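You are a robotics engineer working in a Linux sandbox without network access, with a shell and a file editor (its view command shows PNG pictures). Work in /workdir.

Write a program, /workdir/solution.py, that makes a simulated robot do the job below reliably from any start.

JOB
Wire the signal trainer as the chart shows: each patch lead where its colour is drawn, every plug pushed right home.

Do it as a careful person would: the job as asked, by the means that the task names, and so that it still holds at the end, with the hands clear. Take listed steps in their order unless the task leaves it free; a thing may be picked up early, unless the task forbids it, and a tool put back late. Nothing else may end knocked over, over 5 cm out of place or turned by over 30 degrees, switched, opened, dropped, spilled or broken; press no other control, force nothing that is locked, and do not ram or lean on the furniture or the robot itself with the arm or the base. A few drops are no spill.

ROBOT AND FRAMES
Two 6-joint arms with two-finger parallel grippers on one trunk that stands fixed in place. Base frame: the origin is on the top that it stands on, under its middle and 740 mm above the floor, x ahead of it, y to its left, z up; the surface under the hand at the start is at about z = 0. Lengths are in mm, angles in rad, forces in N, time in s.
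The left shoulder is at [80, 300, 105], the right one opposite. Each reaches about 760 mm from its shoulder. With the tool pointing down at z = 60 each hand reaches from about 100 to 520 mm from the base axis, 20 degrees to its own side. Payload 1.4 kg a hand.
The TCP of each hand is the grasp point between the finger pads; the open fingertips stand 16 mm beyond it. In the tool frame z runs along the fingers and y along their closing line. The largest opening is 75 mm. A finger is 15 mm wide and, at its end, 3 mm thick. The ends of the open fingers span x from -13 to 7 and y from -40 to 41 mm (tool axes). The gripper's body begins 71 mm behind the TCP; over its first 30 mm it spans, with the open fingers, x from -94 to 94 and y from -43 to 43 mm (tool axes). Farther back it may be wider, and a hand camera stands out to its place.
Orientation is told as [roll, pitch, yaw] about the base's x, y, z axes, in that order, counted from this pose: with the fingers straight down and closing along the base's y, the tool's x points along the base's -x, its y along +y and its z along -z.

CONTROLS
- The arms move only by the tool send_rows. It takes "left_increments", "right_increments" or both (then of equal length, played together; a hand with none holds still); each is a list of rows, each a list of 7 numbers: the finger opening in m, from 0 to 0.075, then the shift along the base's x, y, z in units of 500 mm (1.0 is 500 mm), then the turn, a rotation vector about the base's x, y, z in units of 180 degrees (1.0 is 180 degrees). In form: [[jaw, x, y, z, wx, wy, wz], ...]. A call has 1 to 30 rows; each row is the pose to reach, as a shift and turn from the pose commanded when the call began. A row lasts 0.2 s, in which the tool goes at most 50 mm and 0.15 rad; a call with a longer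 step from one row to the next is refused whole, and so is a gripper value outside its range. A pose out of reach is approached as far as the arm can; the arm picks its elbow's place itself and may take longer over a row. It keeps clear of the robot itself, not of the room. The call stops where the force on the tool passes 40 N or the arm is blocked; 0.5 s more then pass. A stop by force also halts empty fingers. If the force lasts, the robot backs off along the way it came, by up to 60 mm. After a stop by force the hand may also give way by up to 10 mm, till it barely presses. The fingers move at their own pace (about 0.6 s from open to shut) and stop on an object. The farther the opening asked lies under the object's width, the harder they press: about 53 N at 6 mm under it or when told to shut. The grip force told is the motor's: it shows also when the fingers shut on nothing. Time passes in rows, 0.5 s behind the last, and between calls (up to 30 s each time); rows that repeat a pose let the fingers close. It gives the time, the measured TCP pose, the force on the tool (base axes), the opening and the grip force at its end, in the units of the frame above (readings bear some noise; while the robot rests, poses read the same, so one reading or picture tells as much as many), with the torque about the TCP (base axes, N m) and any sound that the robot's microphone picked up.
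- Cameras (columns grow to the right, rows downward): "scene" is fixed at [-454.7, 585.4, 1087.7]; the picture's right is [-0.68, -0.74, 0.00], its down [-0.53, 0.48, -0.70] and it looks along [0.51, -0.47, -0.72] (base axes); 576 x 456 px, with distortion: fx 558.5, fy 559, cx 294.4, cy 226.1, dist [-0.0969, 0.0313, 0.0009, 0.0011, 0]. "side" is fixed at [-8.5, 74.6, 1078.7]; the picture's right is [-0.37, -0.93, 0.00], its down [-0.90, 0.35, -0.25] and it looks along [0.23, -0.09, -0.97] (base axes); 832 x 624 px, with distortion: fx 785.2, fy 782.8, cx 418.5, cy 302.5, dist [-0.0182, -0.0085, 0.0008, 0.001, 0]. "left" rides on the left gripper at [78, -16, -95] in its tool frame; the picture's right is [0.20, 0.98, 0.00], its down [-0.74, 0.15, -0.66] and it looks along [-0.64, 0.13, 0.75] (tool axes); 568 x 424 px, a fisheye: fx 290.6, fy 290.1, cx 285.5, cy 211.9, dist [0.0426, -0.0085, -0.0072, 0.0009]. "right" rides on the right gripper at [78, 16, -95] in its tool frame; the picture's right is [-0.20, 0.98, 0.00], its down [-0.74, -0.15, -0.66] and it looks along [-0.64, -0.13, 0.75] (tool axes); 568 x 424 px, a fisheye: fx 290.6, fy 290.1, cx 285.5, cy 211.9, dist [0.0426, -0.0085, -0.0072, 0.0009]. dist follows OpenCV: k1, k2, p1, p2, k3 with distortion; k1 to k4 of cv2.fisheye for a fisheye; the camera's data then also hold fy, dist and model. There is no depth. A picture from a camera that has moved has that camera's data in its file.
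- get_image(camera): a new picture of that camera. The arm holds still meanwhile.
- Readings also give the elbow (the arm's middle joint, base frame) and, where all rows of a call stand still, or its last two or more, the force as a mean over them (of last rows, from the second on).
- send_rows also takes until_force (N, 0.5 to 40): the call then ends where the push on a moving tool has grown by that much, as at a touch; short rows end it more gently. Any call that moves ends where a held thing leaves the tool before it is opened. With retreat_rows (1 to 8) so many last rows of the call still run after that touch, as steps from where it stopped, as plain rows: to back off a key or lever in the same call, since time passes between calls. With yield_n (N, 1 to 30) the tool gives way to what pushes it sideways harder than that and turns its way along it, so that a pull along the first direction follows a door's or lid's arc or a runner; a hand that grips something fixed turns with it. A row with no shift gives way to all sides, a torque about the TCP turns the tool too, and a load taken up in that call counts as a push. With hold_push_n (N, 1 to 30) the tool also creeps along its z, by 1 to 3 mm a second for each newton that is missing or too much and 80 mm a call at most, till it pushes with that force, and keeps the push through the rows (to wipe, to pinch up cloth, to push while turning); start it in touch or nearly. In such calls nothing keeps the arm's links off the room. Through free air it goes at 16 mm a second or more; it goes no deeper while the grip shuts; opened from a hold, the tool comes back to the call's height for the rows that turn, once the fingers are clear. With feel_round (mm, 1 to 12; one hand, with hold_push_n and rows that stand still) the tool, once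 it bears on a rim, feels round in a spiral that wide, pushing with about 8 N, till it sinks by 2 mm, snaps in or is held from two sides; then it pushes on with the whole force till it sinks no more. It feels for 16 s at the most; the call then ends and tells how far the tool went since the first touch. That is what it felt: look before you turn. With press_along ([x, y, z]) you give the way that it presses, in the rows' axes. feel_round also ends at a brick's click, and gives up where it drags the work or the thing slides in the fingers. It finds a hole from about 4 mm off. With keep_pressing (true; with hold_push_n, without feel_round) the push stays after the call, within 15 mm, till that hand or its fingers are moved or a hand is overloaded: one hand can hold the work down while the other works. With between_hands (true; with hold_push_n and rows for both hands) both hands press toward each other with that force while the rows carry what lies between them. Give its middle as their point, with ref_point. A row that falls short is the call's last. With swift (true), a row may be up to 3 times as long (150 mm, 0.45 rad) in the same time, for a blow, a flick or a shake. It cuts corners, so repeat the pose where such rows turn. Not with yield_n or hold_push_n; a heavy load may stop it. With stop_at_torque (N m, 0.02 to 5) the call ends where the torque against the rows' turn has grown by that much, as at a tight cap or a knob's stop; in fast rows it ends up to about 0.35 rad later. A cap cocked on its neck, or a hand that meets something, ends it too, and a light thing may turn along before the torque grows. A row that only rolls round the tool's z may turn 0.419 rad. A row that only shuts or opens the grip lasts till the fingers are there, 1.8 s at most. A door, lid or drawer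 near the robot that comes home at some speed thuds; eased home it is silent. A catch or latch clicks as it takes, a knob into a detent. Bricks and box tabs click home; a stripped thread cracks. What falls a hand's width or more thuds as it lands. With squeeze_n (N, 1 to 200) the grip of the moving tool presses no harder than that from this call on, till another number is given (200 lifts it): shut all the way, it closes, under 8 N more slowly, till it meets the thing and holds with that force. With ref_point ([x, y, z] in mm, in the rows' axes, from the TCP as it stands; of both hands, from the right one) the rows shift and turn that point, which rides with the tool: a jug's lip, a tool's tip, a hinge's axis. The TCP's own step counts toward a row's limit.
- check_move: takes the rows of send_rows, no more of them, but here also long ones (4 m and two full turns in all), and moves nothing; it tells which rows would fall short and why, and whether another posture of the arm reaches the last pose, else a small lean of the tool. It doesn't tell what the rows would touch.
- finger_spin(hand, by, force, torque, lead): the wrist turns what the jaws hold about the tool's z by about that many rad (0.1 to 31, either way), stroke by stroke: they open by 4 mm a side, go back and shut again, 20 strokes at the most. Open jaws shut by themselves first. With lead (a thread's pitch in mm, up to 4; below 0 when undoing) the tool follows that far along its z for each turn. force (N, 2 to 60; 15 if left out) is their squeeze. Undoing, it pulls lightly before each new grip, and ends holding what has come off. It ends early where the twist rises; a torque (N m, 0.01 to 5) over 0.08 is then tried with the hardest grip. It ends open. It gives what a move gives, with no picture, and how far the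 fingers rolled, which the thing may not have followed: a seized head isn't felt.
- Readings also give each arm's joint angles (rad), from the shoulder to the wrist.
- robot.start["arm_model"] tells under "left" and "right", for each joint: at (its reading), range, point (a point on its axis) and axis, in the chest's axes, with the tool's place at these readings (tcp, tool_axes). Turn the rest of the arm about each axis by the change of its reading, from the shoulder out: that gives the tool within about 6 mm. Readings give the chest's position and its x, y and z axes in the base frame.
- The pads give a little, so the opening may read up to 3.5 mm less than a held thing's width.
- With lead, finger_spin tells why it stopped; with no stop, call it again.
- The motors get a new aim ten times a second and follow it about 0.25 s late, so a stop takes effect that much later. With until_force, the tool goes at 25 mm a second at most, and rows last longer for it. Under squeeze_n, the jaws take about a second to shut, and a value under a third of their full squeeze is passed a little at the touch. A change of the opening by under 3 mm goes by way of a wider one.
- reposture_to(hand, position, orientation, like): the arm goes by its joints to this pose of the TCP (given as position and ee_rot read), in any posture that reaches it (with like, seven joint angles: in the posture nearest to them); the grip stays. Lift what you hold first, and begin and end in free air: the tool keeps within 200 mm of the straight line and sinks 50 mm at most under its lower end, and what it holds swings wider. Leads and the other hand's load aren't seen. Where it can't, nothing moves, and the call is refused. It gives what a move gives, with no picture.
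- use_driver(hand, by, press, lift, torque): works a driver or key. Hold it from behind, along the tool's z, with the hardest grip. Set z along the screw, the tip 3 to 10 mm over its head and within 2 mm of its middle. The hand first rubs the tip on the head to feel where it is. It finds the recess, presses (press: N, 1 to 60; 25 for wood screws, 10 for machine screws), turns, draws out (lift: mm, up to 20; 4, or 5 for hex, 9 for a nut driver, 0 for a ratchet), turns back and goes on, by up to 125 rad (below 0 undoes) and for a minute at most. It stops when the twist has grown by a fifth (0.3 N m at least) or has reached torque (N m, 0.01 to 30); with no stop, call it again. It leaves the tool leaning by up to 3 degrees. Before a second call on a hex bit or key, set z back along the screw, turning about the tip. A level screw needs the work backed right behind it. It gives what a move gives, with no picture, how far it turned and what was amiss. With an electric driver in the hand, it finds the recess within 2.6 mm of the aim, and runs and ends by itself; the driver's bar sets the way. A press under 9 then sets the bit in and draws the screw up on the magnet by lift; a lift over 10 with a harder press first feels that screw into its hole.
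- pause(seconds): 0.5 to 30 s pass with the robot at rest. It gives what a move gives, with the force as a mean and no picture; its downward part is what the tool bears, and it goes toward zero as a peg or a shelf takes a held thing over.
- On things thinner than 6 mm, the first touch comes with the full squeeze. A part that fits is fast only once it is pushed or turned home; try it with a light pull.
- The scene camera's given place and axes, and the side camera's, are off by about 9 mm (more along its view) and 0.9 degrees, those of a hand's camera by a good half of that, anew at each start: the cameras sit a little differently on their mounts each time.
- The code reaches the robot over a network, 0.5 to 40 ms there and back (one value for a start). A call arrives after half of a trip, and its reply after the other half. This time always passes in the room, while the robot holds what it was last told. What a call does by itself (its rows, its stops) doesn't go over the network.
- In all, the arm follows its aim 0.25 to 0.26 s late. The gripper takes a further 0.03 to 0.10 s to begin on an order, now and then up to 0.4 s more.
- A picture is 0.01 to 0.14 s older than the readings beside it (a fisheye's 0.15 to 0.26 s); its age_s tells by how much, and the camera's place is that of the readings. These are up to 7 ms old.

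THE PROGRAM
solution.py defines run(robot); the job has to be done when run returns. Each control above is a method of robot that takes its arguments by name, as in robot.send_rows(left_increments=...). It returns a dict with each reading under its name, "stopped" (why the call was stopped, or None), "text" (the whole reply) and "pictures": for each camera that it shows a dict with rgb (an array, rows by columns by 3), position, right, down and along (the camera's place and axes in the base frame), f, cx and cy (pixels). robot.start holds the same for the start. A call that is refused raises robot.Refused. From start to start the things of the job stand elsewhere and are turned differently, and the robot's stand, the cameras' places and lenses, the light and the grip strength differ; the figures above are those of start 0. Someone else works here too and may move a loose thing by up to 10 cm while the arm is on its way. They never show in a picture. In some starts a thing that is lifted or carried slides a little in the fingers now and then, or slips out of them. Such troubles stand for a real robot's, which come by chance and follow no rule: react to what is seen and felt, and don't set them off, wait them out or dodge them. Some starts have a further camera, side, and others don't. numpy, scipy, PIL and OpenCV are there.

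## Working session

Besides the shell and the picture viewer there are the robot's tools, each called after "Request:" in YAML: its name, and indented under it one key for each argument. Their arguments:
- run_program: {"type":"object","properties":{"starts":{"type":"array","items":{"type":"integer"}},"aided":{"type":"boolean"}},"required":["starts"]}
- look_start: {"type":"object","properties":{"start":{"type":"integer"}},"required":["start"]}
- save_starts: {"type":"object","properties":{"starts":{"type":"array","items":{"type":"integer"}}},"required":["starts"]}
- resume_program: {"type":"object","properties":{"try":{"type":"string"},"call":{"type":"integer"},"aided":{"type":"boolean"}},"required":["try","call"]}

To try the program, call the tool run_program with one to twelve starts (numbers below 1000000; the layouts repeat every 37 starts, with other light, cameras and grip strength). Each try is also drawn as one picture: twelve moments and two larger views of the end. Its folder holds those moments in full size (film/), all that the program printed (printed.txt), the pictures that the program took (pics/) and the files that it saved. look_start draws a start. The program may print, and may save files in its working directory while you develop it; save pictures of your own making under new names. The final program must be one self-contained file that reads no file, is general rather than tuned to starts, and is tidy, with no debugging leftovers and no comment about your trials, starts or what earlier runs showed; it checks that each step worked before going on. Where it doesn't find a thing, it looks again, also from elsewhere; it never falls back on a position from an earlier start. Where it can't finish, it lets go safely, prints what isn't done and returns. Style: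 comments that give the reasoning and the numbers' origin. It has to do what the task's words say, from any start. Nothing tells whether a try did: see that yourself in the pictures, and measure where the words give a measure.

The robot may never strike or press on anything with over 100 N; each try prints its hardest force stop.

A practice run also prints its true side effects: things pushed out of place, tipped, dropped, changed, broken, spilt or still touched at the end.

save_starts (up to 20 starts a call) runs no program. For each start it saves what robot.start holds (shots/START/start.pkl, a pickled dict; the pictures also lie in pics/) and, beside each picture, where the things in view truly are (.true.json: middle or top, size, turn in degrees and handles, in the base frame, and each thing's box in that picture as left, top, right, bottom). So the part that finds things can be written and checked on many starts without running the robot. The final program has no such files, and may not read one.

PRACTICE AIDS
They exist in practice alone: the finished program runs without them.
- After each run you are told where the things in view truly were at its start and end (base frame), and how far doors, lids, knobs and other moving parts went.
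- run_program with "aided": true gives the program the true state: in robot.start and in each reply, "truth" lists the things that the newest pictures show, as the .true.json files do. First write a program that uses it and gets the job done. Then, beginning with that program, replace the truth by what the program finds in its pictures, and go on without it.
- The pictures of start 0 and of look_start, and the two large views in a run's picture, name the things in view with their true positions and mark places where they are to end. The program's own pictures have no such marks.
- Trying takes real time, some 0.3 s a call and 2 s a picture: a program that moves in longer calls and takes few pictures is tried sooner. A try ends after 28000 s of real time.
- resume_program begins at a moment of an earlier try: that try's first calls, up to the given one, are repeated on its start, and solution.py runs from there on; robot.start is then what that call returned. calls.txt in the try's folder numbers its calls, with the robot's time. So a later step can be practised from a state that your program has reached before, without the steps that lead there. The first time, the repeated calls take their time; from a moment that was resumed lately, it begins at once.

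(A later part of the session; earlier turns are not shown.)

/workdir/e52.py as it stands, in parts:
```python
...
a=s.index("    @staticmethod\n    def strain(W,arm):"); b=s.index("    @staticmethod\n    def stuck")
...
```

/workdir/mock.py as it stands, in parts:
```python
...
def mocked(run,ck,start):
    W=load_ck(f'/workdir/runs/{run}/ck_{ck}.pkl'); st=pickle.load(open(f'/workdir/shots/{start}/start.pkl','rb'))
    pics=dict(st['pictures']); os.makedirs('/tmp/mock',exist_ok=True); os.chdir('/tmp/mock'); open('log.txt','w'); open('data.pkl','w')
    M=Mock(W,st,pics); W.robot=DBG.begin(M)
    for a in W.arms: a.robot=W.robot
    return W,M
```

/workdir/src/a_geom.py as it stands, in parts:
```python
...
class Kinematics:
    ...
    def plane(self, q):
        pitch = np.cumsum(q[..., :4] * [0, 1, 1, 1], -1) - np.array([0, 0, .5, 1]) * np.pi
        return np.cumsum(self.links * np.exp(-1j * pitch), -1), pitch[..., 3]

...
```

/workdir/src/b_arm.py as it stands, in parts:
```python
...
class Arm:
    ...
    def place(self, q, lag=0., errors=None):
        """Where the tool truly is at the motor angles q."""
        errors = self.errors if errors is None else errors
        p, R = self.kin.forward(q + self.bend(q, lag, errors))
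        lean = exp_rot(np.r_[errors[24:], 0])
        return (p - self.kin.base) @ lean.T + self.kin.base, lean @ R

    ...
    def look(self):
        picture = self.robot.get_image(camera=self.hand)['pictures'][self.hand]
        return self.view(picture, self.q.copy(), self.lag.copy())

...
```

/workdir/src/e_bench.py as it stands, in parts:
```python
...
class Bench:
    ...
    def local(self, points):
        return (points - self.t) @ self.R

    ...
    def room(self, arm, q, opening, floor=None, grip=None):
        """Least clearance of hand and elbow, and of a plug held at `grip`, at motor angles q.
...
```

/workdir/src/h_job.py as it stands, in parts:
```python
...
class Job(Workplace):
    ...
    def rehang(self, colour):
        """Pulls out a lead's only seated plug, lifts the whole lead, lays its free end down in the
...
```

```bash
cd /workdir; cat > t94.py <<'E'
from mock import *
for run,ck,st in (('046_start78',1040,4),('045_start41',924,4),('046_start49',1523,12),('046_start114',510,3)):
    cks=sorted(int(f.split('_')[-1][:-4]) for f in glob.glob(f'/workdir/runs/{run}/ck_*')); ck=max(c for c in cks if c<=ck)
    W,M=mocked(run,ck,st); b=W.bench; arm=W.workers[-1]; W.colour='white' if 12 in b.seated else 'black'
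    W.examine=lambda s:[]; M.heard='snap'
    if not W.recent: W.look(arm)
    adv=W.advance
    def advance(a,path,hold=1):
        P=np.vstack([a.q,path]); Q=np.vstack([np.linspace(x,y,6) for x,y in zip(P,P[1:])])
        if a.place(P[-1])[0][2]>190: print('   to',b.local(a.place(P[-1])[0]),'radial min %.0f end %.0f'%(a.kin.plane(Q)[0].real[:,3].min(),a.kin.plane(P[-1])[0].real[3]),'room %.0f'%b.room(a,Q,12).min())
        return adv(a,path,hold)
    W.advance=advance; print(run,b.seated.keys())
    try: W.rehang(W.colour)
    except Setback as e: print(e)
E
STRIP=1 timeout 200 python3 t94.py 2>&1 | cut -c1-150
```

```text
046_start78 dict_keys([11, 2, 8, 3, 10, 0, 9, 6, 7, 13, 12])
 1572 s  laying the white lead out anew
   to [ -12.7 -101.9  470. ] radial min 127 end 127 room 16
   to [ -49.7 -236.3  500. ] radial min 127 end 157 room 128
   to [ -49.7 -236.3  330. ] radial min 157 end 221 room 134
   to [ -58.2 -156.1  230. ] radial min 201 end 201 room 90
   43 s  the white plug is in LAMP +
045_start41 dict_keys([11, 2, 8, 3, 10, 0, 9, 6, 7])
 1372 s  laying the black lead out anew
   to [   0.  -122.5  500. ] radial min 115 end 115 room 17
   to [ -23.9 -302.   470. ] radial min 115 end 222 room 122
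   to [ -23.9 -302.   330. ] radial min 222 end 252 room 117
   to [ -11.9 -212.3  230. ] radial min 233 end 233 room 119
the trainer has been moved
046_start49 dict_keys([11, 2, 8, 3, 0, 10, 9, 6, 7, 13, 12])
 2264 s  laying the white lead out anew
   to [-66.8 -76.  500. ] radial min 123 end 123 room 16
   to [-225.1 -178.8  470. ] radial min 111 end 111 room 134
   to [-225.1 -178.8  330. ] radial min 111 end 131 room 102
   to [-146.  -127.4  230. ] radial min 131 end 155 room 58
   46 s  the white plug is in LAMP +
046_start114 dict_keys([11, 2, 8, 3, 10, 0, 9, 6, 7])
  774 s  laying the black lead out anew
   to [   0.  -122.5  470. ] radial min 211 end 211 room 17
   to [-143.5 -238.3  470. ] radial min 197 end 197 room 151
   to [-143.5 -238.3  330. ] radial min 197 end 225 room 136
   to [ -71.7 -180.4  230. ] radial min 225 end 259 room 125
   46 s  the black plug is in COM 2
```

```bash
cd /workdir; rm -rf src_047; cp -r src src_047; python3 build.py; cp solution.py final_047.py; python3 -c "import solution; print(solution.run)"; grep -n "open(\|import " solution.py | head
```

```text
unused top set()
unused attrs set()
lines 2546 longest 120
<function run at 0x7f3a74f9fd80>
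10:import collections
11:import contextlib
12:import copy
13:import itertools
15:import cv2
16:import numpy as np
17:from scipy import ndimage
18:from scipy.optimize import least_squares
19:from scipy.spatial.transform import Rotation
```

Request:
run_program:
  starts: [152,187,27,28,29,30,31,32,33,34,35,36]
  aided: false

```text
start 152: the program ran to its end; ended at 1416 s after 928 calls; force stops 0; side effects: white patch is still touched; picture: runs/047_start152/film.png
truly, at the start (base frame, mm): red patch lead middle [109.0, -56.0, 3.0]; red banana plug middle [105.0, -159.0, 6.0], turned -87.0 degrees; red banana plug middle [144.0, -153.0, 6.0], turned -89.0 degrees; green patch lead middle [137.0, -552.0, 3.0]; green banana plug middle [78.0, -468.0, 6.0], turned -56.0 degrees; green banana plug middle [114.0, -452.0, 6.0], turned -65.0 degrees; yellow patch lead middle [318.0, 46.0, 3.0]; yellow banana plug middle [277.0, -49.0, 6.0], turned -87.0 degrees; yellow banana plug middle [316.0, -58.0, 6.0], turned -106.0 degrees; white patch lead middle [329.0, -615.0, 3.0]; white banana plug middle [265.0, -534.0, 6.0], turned -54.0 degrees; white banana plug middle [301.0, -516.0, 6.0], turned -63.0 degrees; blue patch lead middle [418.0, 31.0, 3.0]; blue banana plug middle [364.0, -57.0, 6.0], turned -113.0 degrees; blue banana plug middle [402.0, -71.0, 6.0], turned -105.0 degrees; black patch lead middle [401.0, -637.0, 3.0]
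truly, at the end (base frame, mm): red patch lead middle [285.0, -238.0, 91.0]; red banana plug middle [314.0, -179.0, 60.0], turned 113.0 degrees; red banana plug middle [247.0, -283.0, 60.0], turned -44.0 degrees; green patch lead middle [303.0, -262.0, 77.0]; green banana plug middle [314.0, -249.0, 62.0], turned 18.0 degrees; green banana plug middle [248.0, -321.0, 60.0], turned 148.0 degrees; yellow patch lead middle [316.0, -205.0, 85.0]; yellow banana plug middle [247.0, -188.0, 60.0], turned 18.0 degrees; yellow banana plug middle [314.0, -284.0, 60.0], turned -175.0 degrees; white patch lead middle [287.0, -365.0, 147.0]; white banana plug middle [315.0, -354.0, 60.0], turned 157.0 degrees; white banana plug middle [248.0, -378.0, 60.0], turned 126.0 degrees; blue patch lead middle [263.0, -321.0, 82.0]; blue banana plug middle [247.0, -226.0, 60.0], turned 66.0 degrees; blue banana plug middle [315.0, -389.0, 60.0], turned -2.0 degrees; black patch lead middle [295.0, -383.0, 84.0]
   60 s  the chart shows red: 24 V to SENSOR +; yellow: OUT 1 to MOTOR +; blue: COM 1 to MOTOR -; green: IN 2 to SENSOR -; white: OUT 3 to LAMP +; black: COM 2 to LAMP -
   83 s  taking a green plug for SENSOR - with the right hand
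  134 s  the green plug is in SENSOR -
  152 s  taking a green plug for IN 2 with the right hand
  227 s  the plug has snapped in but stands proud
  233 s  sweeping the socket clear
  287 s  the green plug is in IN 2
  302 s  taking a yellow plug for MOTOR + with the right hand
  352 s  the yellow plug is in MOTOR +
  367 s  taking a yellow plug for OUT 1 with the right hand
  419 s  the yellow plug is in OUT 1
  438 s  taking a red plug for SENSOR + with the right hand
  510 s  the red plug is in SENSOR +
  550 s  taking a red plug for 24 V with the right hand
  652 s  sweeping the socket clear
  702 s  the red plug is in 24 V
  715 s  taking a blue plug for MOTOR - with the right hand
  763 s  the blue plug is in MOTOR -
  779 s  taking a blue plug for COM 1 with the right hand
  842 s  the blue plug is in COM 1
  861 s  taking a black plug for COM 2 with the right hand
  907 s  the black plug is in COM 2
  926 s  taking a black plug for LAMP - with the right hand
  984 s  black lead: the plug did not turn upright
 1024 s  taking a black plug for LAMP - with the right hand
 1117 s  the black plug is in LAMP -
 1129 s  taking a white plug for LAMP + with the right hand
 1177 s  the white plug is in LAMP +
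 1196 s  taking a white plug for OUT 3 with the right hand
 1251 s  the white plug is in OUT 3
 1255 s  examining the plugs
 1348 s  the plug in IN 2 stands proud; seating it anew
 1365 s  sweeping the socket clear
 1396 s  the green plug is in IN 2
 1399 s  examining the plugs
 1416 s  all leads are plugged in as the chart shows

start 187: the program ran to its end; ended at 1717 s after 1061 calls; force stops 0; side effects: none; picture: runs/047_start187/film.png
truly, at the start (base frame, mm): red patch lead middle [204.0, 151.0, 3.0]; red banana plug middle [164.0, 56.0, 6.0], turned -108.0 degrees; red banana plug middle [203.0, 48.0, 6.0], turned -110.0 degrees; green patch lead middle [171.0, -345.0, 3.0]; green banana plug middle [161.0, -242.0, 6.0], turned -86.0 degrees; green banana plug middle [201.0, -246.0, 6.0], turned -95.0 degrees; yellow patch lead middle [348.0, 257.0, 3.0]; yellow banana plug middle [338.0, 154.0, 6.0], turned -69.0 degrees; yellow banana plug middle [378.0, 158.0, 6.0], turned -88.0 degrees; white patch lead middle [332.0, -385.0, 3.0]; white banana plug middle [309.0, -284.0, 6.0], turned -79.0 degrees; white banana plug middle [349.0, -284.0, 6.0], turned -88.0 degrees; blue patch lead middle [420.0, 293.0, 3.0]; blue banana plug middle [409.0, 190.0, 6.0], turned -88.0 degrees; blue banana plug middle [449.0, 194.0, 6.0], turned -80.0 degrees; black patch lead middle [447.0, -393.0, 3.0]
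truly, at the end (base frame, mm): red patch lead middle [401.0, 29.0, 94.0]; red banana plug middle [379.0, 84.0, 60.0], turned 65.0 degrees; red banana plug middle [328.0, -28.0, 60.0], turned 175.0 degrees; green patch lead middle [327.0, -16.0, 89.0]; green banana plug middle [389.0, 15.0, 60.0], turned -77.0 degrees; green banana plug middle [333.0, -65.0, 60.0], turned 6.0 degrees; yellow patch lead middle [323.0, -11.0, 92.0]; yellow banana plug middle [314.0, 66.0, 60.0], turned -157.0 degrees; yellow banana plug middle [394.0, -20.0, 60.0], turned -79.0 degrees; white patch lead middle [341.0, -117.0, 115.0]; white banana plug middle [341.0, -122.0, 61.0], turned 172.0 degrees; white banana plug middle [405.0, -89.0, 60.0], turned 30.0 degrees; blue patch lead middle [391.0, -54.0, 119.0]; blue banana plug middle [320.0, 29.0, 60.0], turned 118.0 degrees; blue banana plug middle [409.0, -124.0, 60.0], turned 37.0 degrees; black patch lead middle [345.0, -128.0, 74.0]
  112 s  the chart shows red: 24 V to SENSOR +; yellow: OUT 1 to MOTOR +; blue: COM 1 to MOTOR -; green: IN 2 to SENSOR -; white: OUT 3 to LAMP +; black: COM 2 to LAMP -
  136 s  taking a green plug for SENSOR - with the right hand
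  216 s  the green plug is in SENSOR -
  235 s  taking a green plug for IN 2 with the right hand
  290 s  the green plug is in IN 2
  317 s  taking a red plug for SENSOR + with the left hand
  391 s  the red plug is in SENSOR +
  412 s  taking a red plug for 24 V with the left hand
  479 s  the red plug is in 24 V
  501 s  taking a yellow plug for MOTOR + with the left hand
  568 s  the yellow plug is in MOTOR +
  588 s  taking a yellow plug for OUT 1 with the left hand
  699 s  the plug has snapped in but stands proud
  706 s  sweeping the socket clear
  735 s  the plug has snapped in but stands proud
  739 s  sweeping the socket clear
  774 s  the yellow plug is in OUT 1
  796 s  taking a blue plug for MOTOR - with the left hand
  840 s  the blue plug is in MOTOR -
  871 s  taking a blue plug for COM 1 with the right hand
  945 s  the blue plug is in COM 1
  972 s  taking a black plug for COM 2 with the right hand
 1027 s  the black plug is in COM 2
 1066 s  taking a black plug for LAMP - with the right hand
 1138 s  the black plug is in LAMP -
 1151 s  taking a white plug for LAMP + with the right hand
 1237 s  sweeping the socket clear
 1283 s  sweeping the socket clear
 1330 s  sweeping the socket clear
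 1381 s  white lead: the plug did not go into socket LAMP +
 1412 s  turning the black plug in LAMP -, whose cable lies on LAMP +
 1472 s  taking a white plug for LAMP + with the right hand
 1544 s  the white plug is in LAMP +
 1555 s  laying a hemmed-in white plug in the open
 1591 s  taking a white plug for OUT 3 with the right hand
 1645 s  the white plug is in OUT 3
 1649 s  examining the plugs
 1717 s  all leads are plugged in as the chart shows

start 27: the program ran to its end; ended at 1641 s after 1080 calls; force stops 0; side effects: none; picture: runs/047_start27/film.png
truly, at the start (base frame, mm): red patch lead middle [133.0, 169.0, 3.0]; red banana plug middle [126.0, 65.0, 6.0], turned -89.0 degrees; red banana plug middle [166.0, 70.0, 6.0], turned -91.0 degrees; green patch lead middle [248.0, -396.0, 3.0]; green banana plug middle [247.0, -292.0, 6.0], turned -91.0 degrees; green banana plug middle [286.0, -300.0, 6.0], turned -100.0 degrees; yellow patch lead middle [306.0, 303.0, 3.0]; yellow banana plug middle [309.0, 199.0, 6.0], turned -62.0 degrees; yellow banana plug middle [348.0, 208.0, 6.0], turned -81.0 degrees; white patch lead middle [365.0, -358.0, 3.0]; white banana plug middle [344.0, -257.0, 6.0], turned -80.0 degrees; white banana plug middle [384.0, -256.0, 6.0], turned -89.0 degrees; blue patch lead middle [404.0, 298.0, 3.0]; blue banana plug middle [422.0, 196.0, 6.0], turned -72.0 degrees; blue banana plug middle [459.0, 210.0, 6.0], turned -64.0 degrees; black patch lead middle [436.0, -348.0, 3.0]
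truly, at the end (base frame, mm): red patch lead middle [354.0, 26.0, 106.0]; red banana plug middle [345.0, 84.0, 60.0], turned 51.0 degrees; red banana plug middle [285.0, -23.0, 60.0], turned 169.0 degrees; green patch lead middle [277.0, 3.0, 85.0]; green banana plug middle [287.0, -61.0, 60.0], turned -8.0 degrees; green banana plug middle [350.0, 14.0, 60.0], turned -39.0 degrees; yellow patch lead middle [277.0, -1.0, 103.0]; yellow banana plug middle [279.0, 72.0, 60.0], turned -164.0 degrees; yellow banana plug middle [352.0, -21.0, 60.0], turned -170.0 degrees; white patch lead middle [339.0, -157.0, 126.0]; white banana plug middle [291.0, -118.0, 60.0], turned 128.0 degrees; white banana plug middle [356.0, -90.0, 60.0], turned 75.0 degrees; blue patch lead middle [319.0, -27.0, 125.0]; blue banana plug middle [281.0, 34.0, 60.0], turned 58.0 degrees; blue banana plug middle [358.0, -125.0, 60.0], turned -137.0 degrees; black patch lead middle [319.0, -100.0, 79.0]
  109 s  the chart shows red: 24 V to SENSOR +; yellow: OUT 1 to MOTOR +; blue: COM 1 to MOTOR -; green: IN 2 to SENSOR -; white: OUT 3 to LAMP +; black: COM 2 to LAMP -
  139 s  taking a green plug for SENSOR - with the right hand
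  214 s  the green plug is in SENSOR -
  243 s  taking a green plug for IN 2 with the right hand
  302 s  the green plug is in IN 2
  323 s  taking a red plug for SENSOR + with the left hand
  401 s  the red plug is in SENSOR +
  419 s  taking a red plug for 24 V with the left hand
  471 s  the red plug is in 24 V
  485 s  taking a yellow plug for MOTOR + with the left hand
  537 s  the yellow plug is in MOTOR +
  555 s  taking a yellow plug for OUT 1 with the left hand
  628 s  the yellow plug is in OUT 1
  647 s  taking a blue plug for MOTOR - with the left hand
  702 s  the blue plug is in MOTOR -
  733 s  the right hand is caught
  741 s  taking a blue plug for COM 1 with the right hand
  748 s  blue lead: the plug was not gripped by its sides
  795 s  taking a blue plug for COM 1 with the right hand
  808 s  blue lead: the plug was not gripped by its sides
  890 s  laying a hemmed-in blue plug in the open
  916 s  blue lead: the fingers missed the plug
  964 s  laying the blue lead out anew
 1018 s  the blue plug is in MOTOR -
 1037 s  taking a blue plug for COM 1 with the right hand
 1113 s  the blue plug is in COM 1
 1136 s  taking a black plug for COM 2 with the right hand
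 1200 s  the black plug is in COM 2
 1232 s  taking a black plug for LAMP - with the right hand
 1259 s  black lead: the plug does not show after turning it
 1296 s  taking a black plug for LAMP - with the right hand
 1349 s  the black plug is in LAMP -
 1364 s  taking a white plug for LAMP + with the right hand
 1413 s  the white plug is in LAMP +
 1430 s  taking a white plug for OUT 3 with the right hand
 1502 s  the white plug is in OUT 3
 1505 s  examining the plugs
 1641 s  all leads are plugged in as the chart shows

start 28: the program ran to its end; ended at 4319 s after 2720 calls; force stops 1, the hardest at 40 N; side effects: none; picture: runs/047_start28/film.png
truly, at the start (base frame, mm): red patch lead middle [149.0, 292.0, 3.0]; red banana plug middle [179.0, 193.0, 6.0], turned -67.0 degrees; red banana plug middle [215.0, 212.0, 6.0], turned -69.0 degrees; green patch lead middle [201.0, -307.0, 3.0]; green banana plug middle [139.0, -224.0, 6.0], turned -54.0 degrees; green banana plug middle [175.0, -207.0, 6.0], turned -63.0 degrees; yellow patch lead middle [250.0, 326.0, 3.0]; yellow banana plug middle [280.0, 227.0, 6.0], turned -47.0 degrees; yellow banana plug middle [316.0, 245.0, 6.0], turned -65.0 degrees; white patch lead middle [289.0, -335.0, 3.0]; white banana plug middle [262.0, -235.0, 6.0], turned -77.0 degrees; white banana plug middle [302.0, -232.0, 6.0], turned -86.0 degrees; blue patch lead middle [398.0, 356.0, 3.0]; blue banana plug middle [365.0, 258.0, 6.0], turned -100.0 degrees; blue banana plug middle [405.0, 253.0, 6.0], turned -92.0 degrees; black patch lead middle [366.0, -355.0, 3.0]
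truly, at the end (base frame, mm): red patch lead middle [236.0, 58.0, 77.0]; red banana plug middle [222.0, 14.0, 60.0], turned -150.0 degrees; red banana plug middle [297.0, 112.0, 60.0], turned 148.0 degrees; green patch lead middle [216.0, 10.0, 80.0]; green banana plug middle [219.0, -24.0, 60.0], turned -14.0 degrees; green banana plug middle [292.0, 42.0, 60.0], turned -28.0 degrees; yellow patch lead middle [234.0, 30.0, 79.0]; yellow banana plug middle [230.0, 108.0, 60.0], turned -171.0 degrees; yellow banana plug middle [289.0, 7.0, 60.0], turned 89.0 degrees; white patch lead middle [191.0, -84.0, 78.0]; white banana plug middle [215.0, -81.0, 60.0], turned -40.0 degrees; white banana plug middle [236.0, -8.0, 71.0], turned 60.0 degrees; blue patch lead middle [237.0, -9.0, 95.0]; blue banana plug middle [227.0, 70.0, 60.0], turned -24.0 degrees; blue banana plug middle [281.0, -98.0, 60.0], turned -109.0 degrees; black patch lead middle [252.0, -67.0, 72.0]
  the right hand is caught
 2401 s  taking a white plug for OUT 3 with the right hand
 2408 s  white lead: the plug was not gripped by its sides
 2518 s  taking a white plug for OUT 3 with the right hand
 2528 s  white lead: the plug was not gripped by its body
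 2696 s  taking a white plug for OUT 3 with the right hand
 2706 s  white lead: the plug was not gripped by its sides
 2744 s  taking a white plug for OUT 3 with the right hand
 2810 s  the white plug is in OUT 3
 2816 s  the right hand is caught
 2916 s  the right hand is caught
 2936 s  white lead: no loose white plug was found
 2970 s  laying the white lead out anew
 3022 s  the white plug is in OUT 3
 3075 s  the right hand is caught
 3080 s  the right hand is caught
 3084 s  the right hand is caught
 3088 s  the right hand is caught
 3100 s  the right hand is caught
 3103 s  the right hand is caught
 3107 s  the right hand is caught
 3111 s  the right hand is caught
 3114 s  the right hand is caught
 3150 s  the right hand is caught
 3154 s  the right hand is caught
 3182 s  white lead: no loose white plug was found
 3216 s  laying the white lead out anew
 3279 s  white lead: the plug gave way in the fingers
 3418 s  white lead: no loose white plug was found
 3524 s  white lead: no loose white plug was found
 3702 s  white lead: no loose white plug was found
 3774 s  taking a white plug for LAMP + with the left hand
 3777 s  white lead: the fingers came down on something
 3885 s  the left hand is caught
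 3887 s  white lead: the left arm was held up on its way
 3933 s  taking a white plug for LAMP + with the left hand
 3935 s  white lead: the fingers came down on something
 3961 s  laying a hemmed-in white plug in the open
 4054 s  laying a hemmed-in white plug in the open
 4073 s  white lead: the fingers came down on something
 4098 s  laying a hemmed-in white plug in the open
 4200 s  taking a white plug for LAMP + with the left hand
 4306 s  the white plug is in LAMP +
 4319 s  not done: the white plug is not in OUT 3; the plug in 24 V was not seen right home; the plug in IN 2 was not seen right home; the plug in OUT 1 was not seen right home; the plug in COM 1 was not seen right home; the plug in COM 2 was not seen right home; the plug in MOTOR + was not seen right home; the plug in MOTOR - was not seen right home; the plug in SENSOR + was not seen right home; the plug in SENSOR - was not seen right home; the plug in LAMP + was not seen right home; the plug in LAMP - was not seen right home

start 29: the program ran to its end; ended at 1190 s after 759 calls; force stops 0; side effects: none; picture: runs/047_start29/film.png
truly, at the start (base frame, mm): red patch lead middle [252.0, 287.0, 3.0]; red banana plug middle [252.0, 183.0, 6.0], turned -84.0 degrees; red banana plug middle [292.0, 191.0, 6.0], turned -86.0 degrees; green patch lead middle [293.0, -379.0, 3.0]; green banana plug middle [243.0, -288.0, 6.0], turned -63.0 degrees; green banana plug middle [281.0, -276.0, 6.0], turned -72.0 degrees; yellow patch lead middle [348.0, 249.0, 3.0]; yellow banana plug middle [327.0, 148.0, 6.0], turned -75.0 degrees; yellow banana plug middle [367.0, 148.0, 6.0], turned -94.0 degrees; white patch lead middle [355.0, -399.0, 3.0]; white banana plug middle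 [325.0, -300.0, 6.0], turned -75.0 degrees; white banana plug middle [365.0, -296.0, 6.0], turned -84.0 degrees; blue patch lead middle [411.0, 150.0, 3.0]; blue banana plug middle [413.0, 47.0, 6.0], turned -81.0 degrees; blue banana plug middle [452.0, 55.0, 6.0], turned -73.0 degrees; black patch lead middle [434.0, -357.0, 3.0]
truly, at the end (base frame, mm): red patch lead middle [249.0, 39.0, 69.0]; red banana plug middle [264.0, -35.0, 60.0], turned 82.0 degrees; red banana plug middle [326.0, 72.0, 60.0], turned 142.0 degrees; green patch lead middle [274.0, 13.0, 78.0]; green banana plug middle [329.0, 2.0, 60.0], turned -86.0 degrees; green banana plug middle [266.0, -73.0, 60.0], turned -122.0 degrees; yellow patch lead middle [293.0, 61.0, 102.0]; yellow banana plug middle [259.0, 60.0, 60.0], turned 170.0 degrees; yellow banana plug middle [331.0, -33.0, 60.0], turned -170.0 degrees; white patch lead middle [299.0, -172.0, 102.0]; white banana plug middle [269.0, -130.0, 60.0], turned 68.0 degrees; white banana plug middle [335.0, -103.0, 60.0], turned -25.0 degrees; blue patch lead middle [298.0, -75.0, 80.0]; blue banana plug middle [261.0, 22.0, 60.0], turned -101.0 degrees; blue banana plug middle [337.0, -138.0, 60.0], turned 20.0 degrees; black patch lead middle [285.0, -132.0, 68.0]
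  104 s  the chart shows red: 24 V to SENSOR +; yellow: OUT 1 to MOTOR +; blue: COM 1 to MOTOR -; green: IN 2 to SENSOR -; white: OUT 3 to LAMP +; black: COM 2 to LAMP -
  129 s  taking a green plug for SENSOR - with the right hand
  181 s  the green plug is in SENSOR -
  206 s  taking a green plug for IN 2 with the right hand
  261 s  the green plug is in IN 2
  283 s  taking a red plug for 24 V with the left hand
  334 s  the red plug is in 24 V
  359 s  taking a red plug for SENSOR + with the left hand
  408 s  the red plug is in SENSOR +
  435 s  taking a yellow plug for MOTOR + with the left hand
  483 s  the yellow plug is in MOTOR +
  506 s  taking a yellow plug for OUT 1 with the left hand
  560 s  the yellow plug is in OUT 1
  579 s  taking a blue plug for MOTOR - with the left hand
  628 s  the blue plug is in MOTOR -
  666 s  taking a blue plug for COM 1 with the right hand
  726 s  the blue plug is in COM 1
  742 s  taking a black plug for COM 2 with the right hand
  792 s  the black plug is in COM 2
  814 s  taking a black plug for LAMP - with the right hand
  880 s  the black plug is in LAMP -
  899 s  taking a white plug for LAMP + with the right hand
  964 s  the white plug is in LAMP +
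  987 s  taking a white plug for OUT 3 with the right hand
 1066 s  the white plug is in OUT 3
 1069 s  examining the plugs
 1190 s  all leads are plugged in as the chart shows

start 30: the program ran to its end; ended at 4327 s after 2919 calls; force stops 2, the hardest at 40 N; side effects: none; picture: runs/047_start30/film.png
truly, at the start (base frame, mm): red patch lead middle [223.0, 142.0, 3.0]; red banana plug middle [178.0, 48.0, 6.0], turned -110.0 degrees; red banana plug middle [217.0, 39.0, 6.0], turned -112.0 degrees; green patch lead middle [149.0, -328.0, 3.0]; green banana plug middle [134.0, -225.0, 6.0], turned -83.0 degrees; green banana plug middle [174.0, -227.0, 6.0], turned -92.0 degrees; yellow patch lead middle [321.0, 303.0, 3.0]; yellow banana plug middle [315.0, 199.0, 6.0], turned -67.0 degrees; yellow banana plug middle [355.0, 205.0, 6.0], turned -86.0 degrees; white patch lead middle [214.0, -348.0, 3.0]; white banana plug middle [228.0, -246.0, 6.0], turned -99.0 degrees; white banana plug middle [266.0, -259.0, 6.0], turned -108.0 degrees; blue patch lead middle [425.0, 290.0, 3.0]; blue banana plug middle [391.0, 193.0, 6.0], turned -101.0 degrees; blue banana plug middle [430.0, 187.0, 6.0], turned -93.0 degrees; black patch lead middle [337.0, -380.0, 3.0]
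truly, at the end (base frame, mm): red patch lead middle [334.0, 97.0, 68.0]; red banana plug middle [361.0, 83.0, 60.0], turned -86.0 degrees; red banana plug middle [381.0, 83.0, 66.0], turned 76.0 degrees; green patch lead middle [322.0, -20.0, 84.0]; green banana plug middle [376.0, 15.0, 60.0], turned -85.0 degrees; green banana plug middle [325.0, -69.0, 60.0], turned 21.0 degrees; yellow patch lead middle [345.0, 36.0, 80.0]; yellow banana plug middle [383.0, -20.0, 60.0], turned -168.0 degrees; yellow banana plug middle [298.0, 61.0, 60.0], turned 148.0 degrees; white patch lead middle [384.0, -134.0, 92.0]; white banana plug middle [398.0, -88.0, 60.0], turned -18.0 degrees; white banana plug middle [337.0, -125.0, 60.0], turned 97.0 degrees; blue patch lead middle [384.0, -51.0, 107.0]; blue banana plug middle [306.0, 24.0, 60.0], turned 123.0 degrees; blue banana plug middle [405.0, -122.0, 60.0], turned 33.0 degrees; black patch lead middle [407.0, -131.0, 94.0]
up on its way
 2021 s  the left hand is caught
 2058 s  taking a red plug for 24 V with the left hand
 2152 s  sweeping the socket clear
 2248 s  sweeping the socket clear
 2290 s  the red plug is in 24 V
 2406 s  red lead: no loose red plug was found
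 2443 s  laying the red lead out anew
 2467 s  the left hand is caught
 2469 s  red lead: the left arm was held up on its way
 2473 s  the left hand is caught
 2523 s  taking a red plug for 24 V with the left hand
 2635 s  the red plug is in 24 V
 2793 s  laying a hemmed-in red plug in the open
 2962 s  red lead: no loose red plug was found
 2993 s  laying the red lead out anew
 3014 s  the right hand is caught
 3015 s  red lead: the right arm was held up on its way
 3020 s  the right hand is caught
 3064 s  taking a red plug for 24 V with the right hand
 3080 s  red lead: the plug was not gripped by its sides
 3112 s  taking a red plug for 24 V with the right hand
 3186 s  red lead: the plug did not turn upright
 3218 s  laying a hemmed-in red plug in the open
 3254 s  the right hand is caught
 3308 s  taking a red plug for 24 V with the left hand
 3388 s  sweeping the socket clear
 3441 s  sweeping the socket clear
 3494 s  sweeping the socket clear
 3541 s  red lead: the plug did not go into socket 24 V
 3572 s  red lead: no plug of the red lead can be turned
 3600 s  laying a hemmed-in red plug in the open
 3641 s  taking a red plug for 24 V with the left hand
 3693 s  the red plug is in 24 V
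 3743 s  the left hand is caught
 3840 s  red lead: no loose red plug was found
 3869 s  laying the red lead out anew
 3891 s  the right hand is caught
 3892 s  red lead: the right arm was held up on its way
 3938 s  taking a red plug for 24 V with the right hand
 3965 s  red lead: the plug slipped from the fingers
 4025 s  laying a hemmed-in red plug in the open
 4108 s  taking a red plug for 24 V with the left hand
 4163 s  the red plug is in 24 V
 4319 s  red lead: no loose red plug was found
 4326 s  not done: the red plug is not in SENSOR +; the plug in 24 V was not seen right home; the plug in IN 2 was not seen right home; the plug in OUT 1 was not seen right home; the plug in OUT 3 was not seen right home; the plug in COM 1 was not seen right home; the plug in COM 2 was not seen right home; the plug in MOTOR + was not seen right home; the plug in MOTOR - was not seen right home; the plug in SENSOR - was not seen right home; the plug in LAMP + was not seen right home; the plug in LAMP - was not seen right home

start 31: the program ran to its end; ended at 2243 s after 1433 calls; force stops 0; side effects: none; picture: runs/047_start31/film.png
truly, at the start (base frame, mm): red patch lead middle [219.0, -67.0, 3.0]; red banana plug middle [250.0, -165.0, 6.0], turned -67.0 degrees; red banana plug middle [285.0, -146.0, 6.0], turned -69.0 degrees; green patch lead middle [223.0, -630.0, 3.0]; green banana plug middle [259.0, -533.0, 6.0], turned -112.0 degrees; green banana plug middle [293.0, -554.0, 6.0], turned -121.0 degrees; yellow patch lead middle [381.0, -44.0, 3.0]; yellow banana plug middle [375.0, -147.0, 6.0], turned -67.0 degrees; yellow banana plug middle [415.0, -142.0, 6.0], turned -85.0 degrees; white patch lead middle [418.0, -675.0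, 3.0]; white banana plug middle [374.0, -582.0, 6.0], turned -67.0 degrees; white banana plug middle [413.0, -572.0, 6.0], turned -76.0 degrees; blue patch lead middle [452.0, -4.0, 3.0]; blue banana plug middle [455.0, -108.0, 6.0], turned -80.0 degrees; blue banana plug middle [494.0, -99.0, 6.0], turned -72.0 degrees; black patch lead middle [482.0, -656.0, 3.0]
truly, at the end (base frame, mm): red patch lead middle [399.0, -300.0, 85.0]; red banana plug middle [370.0, -337.0, 60.0], turned 86.0 degrees; red banana plug middle [440.0, -236.0, 60.0], turned 5.0 degrees; green patch lead middle [385.0, -341.0, 79.0]; green banana plug middle [368.0, -375.0, 60.0], turned 146.0 degrees; green banana plug middle [438.0, -305.0, 60.0], turned 168.0 degrees; yellow patch lead middle [414.0, -298.0, 81.0]; yellow banana plug middle [372.0, -242.0, 60.0], turned -62.0 degrees; yellow banana plug middle [436.0, -341.0, 60.0], turned -138.0 degrees; white patch lead middle [386.0, -471.0, 88.0]; white banana plug middle [367.0, -432.0, 60.0], turned 125.0 degrees; white banana plug middle [434.0, -411.0, 60.0], turned -8.0 degrees; blue patch lead middle [424.0, -359.0, 101.0]; blue banana plug middle [433.0, -446.0, 60.0], turned 73.0 degrees; blue banana plug middle [371.0, -280.0, 60.0], turned 103.0 degrees; black patch lead middle [387.0, -504.0, 71.0]
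   57 s  the chart shows red: 24 V to SENSOR +; yellow: OUT 1 to MOTOR +; blue: COM 1 to MOTOR -; green: IN 2 to SENSOR -; white: OUT 3 to LAMP +; black: COM 2 to LAMP -
   75 s  taking a green plug for SENSOR - with the right hand
  143 s  the green plug is in SENSOR -
  170 s  taking a green plug for IN 2 with the right hand
  239 s  the green plug is in IN 2
  253 s  taking a yellow plug for MOTOR + with the right hand
  309 s  the yellow plug is in MOTOR +
  327 s  laying a hemmed-in yellow plug in the open
  358 s  taking a yellow plug for OUT 1 with the right hand
  414 s  the yellow plug is in OUT 1
  433 s  taking a red plug for 24 V with the right hand
  488 s  the red plug is in 24 V
  509 s  taking a red plug for SENSOR + with the right hand
  568 s  the red plug is in SENSOR +
  588 s  taking a blue plug for MOTOR - with the right hand
  704 s  sweeping the socket clear
  752 s  sweeping the socket clear
  807 s  sweeping the socket clear
  860 s  blue lead: the plug did not go into socket MOTOR -
  895 s  turning the red plug in SENSOR +, whose cable lies on MOTOR -
  943 s  taking a blue plug for MOTOR - with the right hand
  996 s  the blue plug is in MOTOR -
 1108 s  taking a blue plug for COM 1 with the right hand
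 1139 s  blue lead: the plug does not show after turning it
 1250 s  laying a hemmed-in blue plug in the open
 1276 s  taking a blue plug for COM 1 with the right hand
 1303 s  blue lead: the plug does not show after turning it
 1339 s  taking a blue plug for COM 1 with the right hand
 1377 s  blue lead: the cable holds the hand back
 1387 s  the right hand is caught
 1420 s  laying the blue lead out anew
 1474 s  the blue plug is in MOTOR -
 1505 s  taking a blue plug for COM 1 with the right hand
 1603 s  the blue plug is in COM 1
 1617 s  taking a black plug for COM 2 with the right hand
 1691 s  the black plug is in COM 2
 1738 s  the right hand is caught
 1774 s  the right hand is caught
 1792 s  taking a black plug for LAMP - with the right hand
 1865 s  the black plug is in LAMP -
 1883 s  taking a white plug for LAMP + with the right hand
 1956 s  the white plug is in LAMP +
 1984 s  taking a white plug for OUT 3 with the right hand
 2084 s  sweeping the socket clear
 2171 s  the white plug is in OUT 3
 2175 s  examining the plugs
 2243 s  all leads are plugged in as the chart shows

start 32: the program ran to its end; ended at 1593 s after 1035 calls; force stops 0; side effects: none; picture: runs/047_start32/film.png
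truly, at the start (base frame, mm): red patch lead middle [263.0, -34.0, 3.0]; red banana plug middle [223.0, -129.0, 6.0], turned -107.0 degrees; red banana plug middle [262.0, -137.0, 6.0], turned -109.0 degrees; green patch lead middle [131.0, -582.0, 3.0]; green banana plug middle [167.0, -485.0, 6.0], turned -112.0 degrees; green banana plug middle [201.0, -506.0, 6.0], turned -121.0 degrees; yellow patch lead middle [359.0, -22.0, 3.0]; yellow banana plug middle [338.0, -123.0, 6.0], turned -76.0 degrees; yellow banana plug middle [378.0, -124.0, 6.0], turned -94.0 degrees; white patch lead middle [369.0, -651.0, 3.0]; white banana plug middle [386.0, -549.0, 6.0], turned -88.0 degrees; blue patch lead middle [458.0, -39.0, 3.0]; blue banana plug middle [421.0, -136.0, 6.0], turned -103.0 degrees; blue banana plug middle [461.0, -143.0, 6.0], turned -95.0 degrees; black patch lead middle [443.0, -690.0, 3.0]; black banana plug middle [438.0, -586.0, 6.0], turned -89.0 degrees
truly, at the end (base frame, mm): red patch lead middle [351.0, -257.0, 87.0]; red banana plug middle [334.0, -335.0, 60.0], turned -151.0 degrees; red banana plug middle [384.0, -222.0, 60.0], turned 15.0 degrees; green patch lead middle [333.0, -295.0, 84.0]; green banana plug middle [395.0, -291.0, 60.0], turned -100.0 degrees; green banana plug middle [340.0, -372.0, 60.0], turned 160.0 degrees; yellow patch lead middle [373.0, -251.0, 88.0]; yellow banana plug middle [319.0, -241.0, 60.0], turned -57.0 degrees; yellow banana plug middle [400.0, -326.0, 60.0], turned 114.0 degrees; white patch lead middle [396.0, -454.0, 93.0]; white banana plug middle [411.0, -395.0, 60.0], turned -85.0 degrees; white banana plug middle [349.0, -429.0, 60.0], turned 106.0 degrees; blue patch lead middle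 [383.0, -351.0, 86.0]; blue banana plug middle [325.0, -278.0, 60.0], turned 64.0 degrees; blue banana plug middle [417.0, -430.0, 60.0], turned -86.0 degrees; black patch lead middle [417.0, -471.0, 68.0]
   60 s  the chart shows red: 24 V to SENSOR +; yellow: OUT 1 to MOTOR +; blue: COM 1 to MOTOR -; green: IN 2 to SENSOR -; white: OUT 3 to LAMP +; black: COM 2 to LAMP -
   90 s  taking a green plug for SENSOR - with the right hand
  143 s  the green plug is in SENSOR -
  166 s  taking a green plug for IN 2 with the right hand
  219 s  the green plug is in IN 2
  233 s  taking a yellow plug for MOTOR + with the right hand
  283 s  the yellow plug is in MOTOR +
  310 s  taking a yellow plug for OUT 1 with the right hand
  359 s  the yellow plug is in OUT 1
  376 s  taking a red plug for 24 V with the right hand
  429 s  the red plug is in 24 V
  445 s  taking a red plug for SENSOR + with the right hand
  507 s  the red plug is in SENSOR +
  526 s  taking a blue plug for MOTOR - with the right hand
  576 s  the plug has snapped in but stands proud
  581 s  sweeping the socket clear
  626 s  the blue plug is in MOTOR -
  644 s  taking a blue plug for COM 1 with the right hand
  698 s  the blue plug is in COM 1
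  714 s  taking a black plug for COM 2 with the right hand
  736 s  black lead: no wall is in reach to turn the plug against
  773 s  laying a hemmed-in black plug in the open
  813 s  taking a black plug for LAMP - with the right hand
  862 s  the black plug is in LAMP -
  908 s  taking a black plug for COM 2 with the right hand
  953 s  black lead: the plug slipped from the fingers
 1032 s  taking a black plug for COM 2 with the right hand
 1035 s  black lead: the fingers came down on something
 1076 s  laying a hemmed-in black plug in the open
 1106 s  taking a black plug for COM 2 with the right hand
 1142 s  black lead: the plug slipped from the fingers
 1175 s  laying the black lead out anew
 1239 s  the black plug is in LAMP -
 1256 s  taking a black plug for COM 2 with the right hand
 1307 s  the black plug is in COM 2
 1324 s  laying a hemmed-in white plug in the open
 1376 s  taking a white plug for LAMP + with the right hand
 1428 s  the white plug is in LAMP +
 1465 s  taking a white plug for OUT 3 with the right hand
 1510 s  the white plug is in OUT 3
 1513 s  examining the plugs
 1593 s  all leads are plugged in as the chart shows

start 33: the program ran to its end; ended at 1422 s after 918 calls; force stops 0; side effects: none; picture: runs/047_start33/film.png
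truly, at the start (base frame, mm): red patch lead middle [266.0, -33.0, 3.0]; red banana plug middle [273.0, -137.0, 6.0], turned -80.0 degrees; red banana plug middle [312.0, -126.0, 6.0], turned -82.0 degrees; green patch lead middle [255.0, -651.0, 3.0]; green banana plug middle [288.0, -553.0, 6.0], turned -111.0 degrees; green banana plug middle [323.0, -573.0, 6.0], turned -120.0 degrees; yellow patch lead middle [419.0, -31.0, 3.0]; yellow banana plug middle [370.0, -123.0, 6.0], turned -92.0 degrees; yellow banana plug middle [409.0, -134.0, 6.0], turned -110.0 degrees; white patch lead middle [391.0, -662.0, 3.0]; white banana plug middle [379.0, -559.0, 6.0], turned -85.0 degrees; white banana plug middle [419.0, -562.0, 6.0], turned -94.0 degrees; blue patch lead middle [496.0, -29.0, 3.0]; blue banana plug middle [453.0, -123.0, 6.0], turned -107.0 degrees; blue banana plug middle [492.0, -132.0, 6.0], turned -99.0 degrees; black patch lead middle [486.0, -669.0, 3.0]
truly, at the end (base frame, mm): red patch lead middle [373.0, -259.0, 79.0]; red banana plug middle [336.0, -329.0, 60.0], turned -150.0 degrees; red banana plug middle [419.0, -238.0, 60.0], turned 13.0 degrees; green patch lead middle [335.0, -327.0, 83.0]; green banana plug middle [330.0, -367.0, 60.0], turned 143.0 degrees; green banana plug middle [408.0, -307.0, 60.0], turned -18.0 degrees; yellow patch lead middle [382.0, -298.0, 77.0]; yellow banana plug middle [352.0, -235.0, 60.0], turned -63.0 degrees; yellow banana plug middle [402.0, -341.0, 60.0], turned -4.0 degrees; white patch lead middle [320.0, -413.0, 86.0]; white banana plug middle [391.0, -411.0, 60.0], turned 100.0 degrees; white banana plug middle [321.0, -423.0, 60.0], turned -115.0 degrees; blue patch lead middle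 [340.0, -368.0, 95.0]; blue banana plug middle [345.0, -273.0, 61.0], turned 42.0 degrees; blue banana plug middle [386.0, -445.0, 60.0], turned -14.0 degrees; black patch lead middle [317.0, -479.0, 76.0]
   61 s  the chart shows red: 24 V to SENSOR +; yellow: OUT 1 to MOTOR +; blue: COM 1 to MOTOR -; green: IN 2 to SENSOR -; white: OUT 3 to LAMP +; black: COM 2 to LAMP -
   83 s  taking a green plug for SENSOR - with the right hand
  125 s  the green plug is in SENSOR -
  149 s  taking a green plug for IN 2 with the right hand
  152 s  green lead: the fingers came down on something
  178 s  laying a hemmed-in green plug in the open
  211 s  taking a green plug for IN 2 with the right hand
  293 s  the green plug is in IN 2
  309 s  taking a yellow plug for MOTOR + with the right hand
  355 s  the yellow plug is in MOTOR +
  385 s  taking a yellow plug for OUT 1 with the right hand
  485 s  sweeping the socket clear
  539 s  the yellow plug is in OUT 1
  558 s  taking a red plug for 24 V with the right hand
  614 s  the red plug is in 24 V
  631 s  taking a red plug for SENSOR + with the right hand
  690 s  the red plug is in SENSOR +
  708 s  taking a blue plug for MOTOR - with the right hand
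  774 s  sweeping the socket clear
  816 s  the blue plug is in MOTOR -
  834 s  taking a blue plug for COM 1 with the right hand
  885 s  the blue plug is in COM 1
  905 s  taking a black plug for COM 2 with the right hand
  974 s  the black plug is in COM 2
 1000 s  taking a black plug for LAMP - with the right hand
 1056 s  the black plug is in LAMP -
 1070 s  taking a white plug for OUT 3 with the right hand
 1122 s  the white plug is in OUT 3
 1141 s  taking a white plug for LAMP + with the right hand
 1198 s  the white plug is in LAMP +
 1201 s  examining the plugs
 1279 s  the plug in MOTOR - stands proud; seating it anew
 1293 s  sweeping the socket clear
 1332 s  the blue plug is in MOTOR -
 1335 s  the plug in LAMP - stands proud; seating it anew
 1350 s  sweeping the socket clear
 1384 s  the black plug is in LAMP -
 1387 s  examining the plugs
 1422 s  all leads are plugged in as the chart shows

start 34: the program ran to its end; ended at 1378 s after 908 calls; force stops 0; side effects: none; picture: runs/047_start34/film.png
truly, at the start (base frame, mm): red patch lead middle [217.0, 150.0, 6.0]; red banana plug middle [144.0, 75.0, 6.0], turned -179.0 degrees; red banana plug middle [179.0, 55.0, 6.0], turned -123.0 degrees; green patch lead middle [227.0, -363.0, 3.0]; green banana plug middle [231.0, -259.0, 6.0], turned -94.0 degrees; green banana plug middle [270.0, -268.0, 6.0], turned -103.0 degrees; yellow patch lead middle [253.0, 249.0, 3.0]; yellow banana plug middle [231.0, 148.0, 6.0], turned -27.0 degrees; yellow banana plug middle [271.0, 147.0, 6.0], turned -94.0 degrees; white patch lead middle [365.0, -383.0, 3.0]; white banana plug middle [336.0, -284.0, 6.0], turned -76.0 degrees; white banana plug middle [376.0, -280.0,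 6.0], turned -85.0 degrees; blue patch lead middle [426.0, 257.0, 3.0]; blue banana plug middle [405.0, 156.0, 6.0], turned -93.0 degrees; blue banana plug middle [445.0, 155.0, 6.0], turned -85.0 degrees; black patch lead middle [439.0, -393.0, 3.0]
truly, at the end (base frame, mm): red patch lead middle [378.0, 52.0, 78.0]; red banana plug middle [420.0, 67.0, 60.0], turned -33.0 degrees; red banana plug middle [342.0, -28.0, 60.0], turned 159.0 degrees; green patch lead middle [346.0, -15.0, 80.0]; green banana plug middle [412.0, -2.0, 60.0], turned -89.0 degrees; green banana plug middle [337.0, -66.0, 60.0], turned -6.0 degrees; yellow patch lead middle [393.0, 8.0, 78.0]; yellow banana plug middle [408.0, -37.0, 60.0], turned 175.0 degrees; yellow banana plug middle [352.0, 66.0, 60.0], turned -178.0 degrees; white patch lead middle [334.0, -153.0, 82.0]; white banana plug middle [331.0, -122.0, 60.0], turned 54.0 degrees; white banana plug middle [400.0, -107.0, 60.0], turned -59.0 degrees; blue patch lead middle [408.0, -70.0, 80.0]; blue banana plug middle [348.0, 29.0, 60.0], turned 114.0 degrees; blue banana plug middle [396.0, -141.0, 60.0], turned -2.0 degrees; black patch lead middle [350.0, -126.0, 83.0]
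  103 s  the chart shows red: 24 V to SENSOR +; yellow: OUT 1 to MOTOR +; blue: COM 1 to MOTOR -; green: IN 2 to SENSOR -; white: OUT 3 to LAMP +; black: COM 2 to LAMP -
  126 s  taking a green plug for SENSOR - with the right hand
  183 s  the green plug is in SENSOR -
  205 s  taking a green plug for IN 2 with the right hand
  269 s  the green plug is in IN 2
  292 s  taking a red plug for SENSOR + with the left hand
  361 s  the red plug is in SENSOR +
  386 s  taking a red plug for 24 V with the left hand
  446 s  the red plug is in 24 V
  461 s  taking a yellow plug for MOTOR + with the left hand
  508 s  the yellow plug is in MOTOR +
  530 s  taking a yellow plug for OUT 1 with the left hand
  585 s  the yellow plug is in OUT 1
  598 s  taking a blue plug for MOTOR - with the left hand
  652 s  the blue plug is in MOTOR -
  680 s  taking a blue plug for COM 1 with the right hand
  761 s  the blue plug is in COM 1
  766 s  the right hand is caught and has pulled a plug out
  782 s  taking a black plug for COM 2 with the right hand
  829 s  the black plug is in COM 2
  832 s  black lead: a seated plug has come out
  932 s  taking a black plug for LAMP - with the right hand
  988 s  the black plug is in LAMP -
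 1007 s  taking a white plug for LAMP + with the right hand
 1064 s  the white plug is in LAMP +
 1083 s  taking a white plug for OUT 3 with the right hand
 1164 s  the white plug is in OUT 3
 1221 s  taking a blue plug for COM 1 with the right hand
 1298 s  the blue plug is in COM 1
 1301 s  examining the plugs
 1378 s  all leads are plugged in as the chart shows

start 35: the program ran to its end; ended at 2353 s after 1428 calls; force stops 0; side effects: none; picture: runs/047_start35/film.png
truly, at the start (base frame, mm): red patch lead middle [286.0, 267.0, 4.0]; red banana plug middle [253.0, 166.0, 6.0], turned -36.0 degrees; red banana plug middle [285.0, 169.0, 6.0], turned 0.0 degrees; green patch lead middle [248.0, -291.0, 7.0]; green banana plug middle [170.0, -223.0, 6.0], turned -55.0 degrees; green banana plug middle [203.0, -201.0, 6.0], turned -59.0 degrees; yellow patch lead middle [337.0, 256.0, 3.0]; yellow banana plug middle [337.0, 152.0, 6.0], turned 148.0 degrees; yellow banana plug middle [376.0, 160.0, 6.0], turned -131.0 degrees; white patch lead middle [287.0, -387.0, 3.0]; white banana plug middle [266.0, -285.0, 6.0], turned -91.0 degrees; white banana plug middle [306.0, -285.0, 6.0], turned -30.0 degrees; blue patch lead middle [418.0, 298.0, 3.0]; blue banana plug middle [416.0, 195.0, 6.0], turned -83.0 degrees; blue banana plug middle [455.0, 202.0, 6.0], turned -75.0 degrees; black patch lead middle [411.0, -399.0, 3.0]
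truly, at the end (base frame, mm): red patch lead middle [339.0, 37.0, 71.0]; red banana plug middle [334.0, -28.0, 60.0], turned -157.0 degrees; red banana plug middle [411.0, 68.0, 60.0], turned 147.0 degrees; green patch lead middle [355.0, -4.0, 72.0]; green banana plug middle [404.0, -2.0, 60.0], turned 135.0 degrees; green banana plug middle [330.0, -66.0, 60.0], turned -87.0 degrees; yellow patch lead middle [354.0, 37.0, 77.0]; yellow banana plug middle [344.0, 66.0, 60.0], turned -11.0 degrees; yellow banana plug middle [400.0, -37.0, 60.0], turned -168.0 degrees; white patch lead middle [343.0, -58.0, 113.0]; white banana plug middle [393.0, -106.0, 60.0], turned 45.0 degrees; white banana plug middle [324.0, -122.0, 60.0], turned 57.0 degrees; blue patch lead middle [387.0, -73.0, 80.0]; blue banana plug middle [340.0, 28.0, 60.0], turned 119.0 degrees; blue banana plug middle [389.0, -141.0, 60.0], turned 88.0 degrees; black patch lead middle [335.0, -121.0, 84.0]
  105 s  the chart shows red: 24 V to SENSOR +; yellow: OUT 1 to MOTOR +; blue: COM 1 to MOTOR -; green: IN 2 to SENSOR -; white: OUT 3 to LAMP +; black: COM 2 to LAMP -
  130 s  taking a green plug for SENSOR - with the right hand
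  228 s  sweeping the socket clear
  295 s  the green plug is in SENSOR -
  310 s  taking a green plug for IN 2 with the right hand
  429 s  sweeping the socket clear
  538 s  sweeping the socket clear
  631 s  sweeping the socket clear
  644 s  green lead: the plug did not go into socket IN 2
  694 s  taking a green plug for IN 2 with the right hand
  698 s  green lead: the fingers came down on something
  744 s  taking a green plug for IN 2 with the right hand
  748 s  green lead: the fingers came down on something
  776 s  laying the green lead out anew
  840 s  the green plug is in SENSOR -
  858 s  taking a green plug for IN 2 with the right hand
  972 s  the green plug is in IN 2
  995 s  taking a red plug for 24 V with the left hand
 1045 s  the red plug is in 24 V
 1102 s  taking a red plug for SENSOR + with the left hand
 1159 s  the red plug is in SENSOR +
 1186 s  laying a hemmed-in yellow plug in the open
 1215 s  taking a yellow plug for MOTOR + with the left hand
 1275 s  the yellow plug is in MOTOR +
 1414 s  laying a hemmed-in yellow plug in the open
 1489 s  taking a yellow plug for OUT 1 with the left hand
 1560 s  the yellow plug is in OUT 1
 1574 s  taking a blue plug for MOTOR - with the left hand
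 1620 s  the plug has snapped in but stands proud
 1626 s  sweeping the socket clear
 1651 s  the blue plug is in MOTOR -
 1684 s  taking a blue plug for COM 1 with the right hand
 1723 s  blue lead: the cable holds the hand back
 1766 s  taking a blue plug for COM 1 with the right hand
 1850 s  the blue plug is in COM 1
 1865 s  taking a black plug for COM 2 with the right hand
 1920 s  the black plug is in COM 2
 1946 s  taking a black plug for LAMP - with the right hand
 1994 s  the black plug is in LAMP -
 2014 s  taking a white plug for LAMP + with the right hand
 2072 s  the white plug is in LAMP +
 2114 s  laying a hemmed-in white plug in the open
 2149 s  taking a white plug for OUT 3 with the right hand
 2198 s  the white plug is in OUT 3
 2202 s  examining the plugs
 2327 s  the right hand is caught
 2331 s  the right hand is caught
 2335 s  the right hand is caught
 2352 s  all leads are plugged in as the chart shows

start 36: the program ran to its end; ended at 1854 s after 1189 calls; force stops 0; side effects: none; picture: runs/047_start36/film.png
truly, at the start (base frame, mm): red patch lead middle [151.0, 183.0, 3.0]; red banana plug middle [117.0, 85.0, 6.0], turned -103.0 degrees; red banana plug middle [157.0, 79.0, 6.0], turned -105.0 degrees; green patch lead middle [204.0, -267.0, 3.0]; green banana plug middle [124.0, -201.0, 6.0], turned -41.0 degrees; green banana plug middle [155.0, -176.0, 6.0], turned -50.0 degrees; yellow patch lead middle [385.0, 294.0, 3.0]; yellow banana plug middle [319.0, 214.0, 6.0], turned -103.0 degrees; yellow banana plug middle [354.0, 195.0, 6.0], turned -122.0 degrees; white patch lead middle [330.0, -395.0, 3.0]; white banana plug middle [310.0, -294.0, 6.0], turned -80.0 degrees; white banana plug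 middle [350.0, -294.0, 6.0], turned -89.0 degrees; blue patch lead middle [473.0, 303.0, 3.0]; blue banana plug middle [436.0, 206.0, 6.0], turned -103.0 degrees; blue banana plug middle [476.0, 200.0, 6.0], turned -95.0 degrees; black patch lead middle [430.0, -336.0, 3.0]
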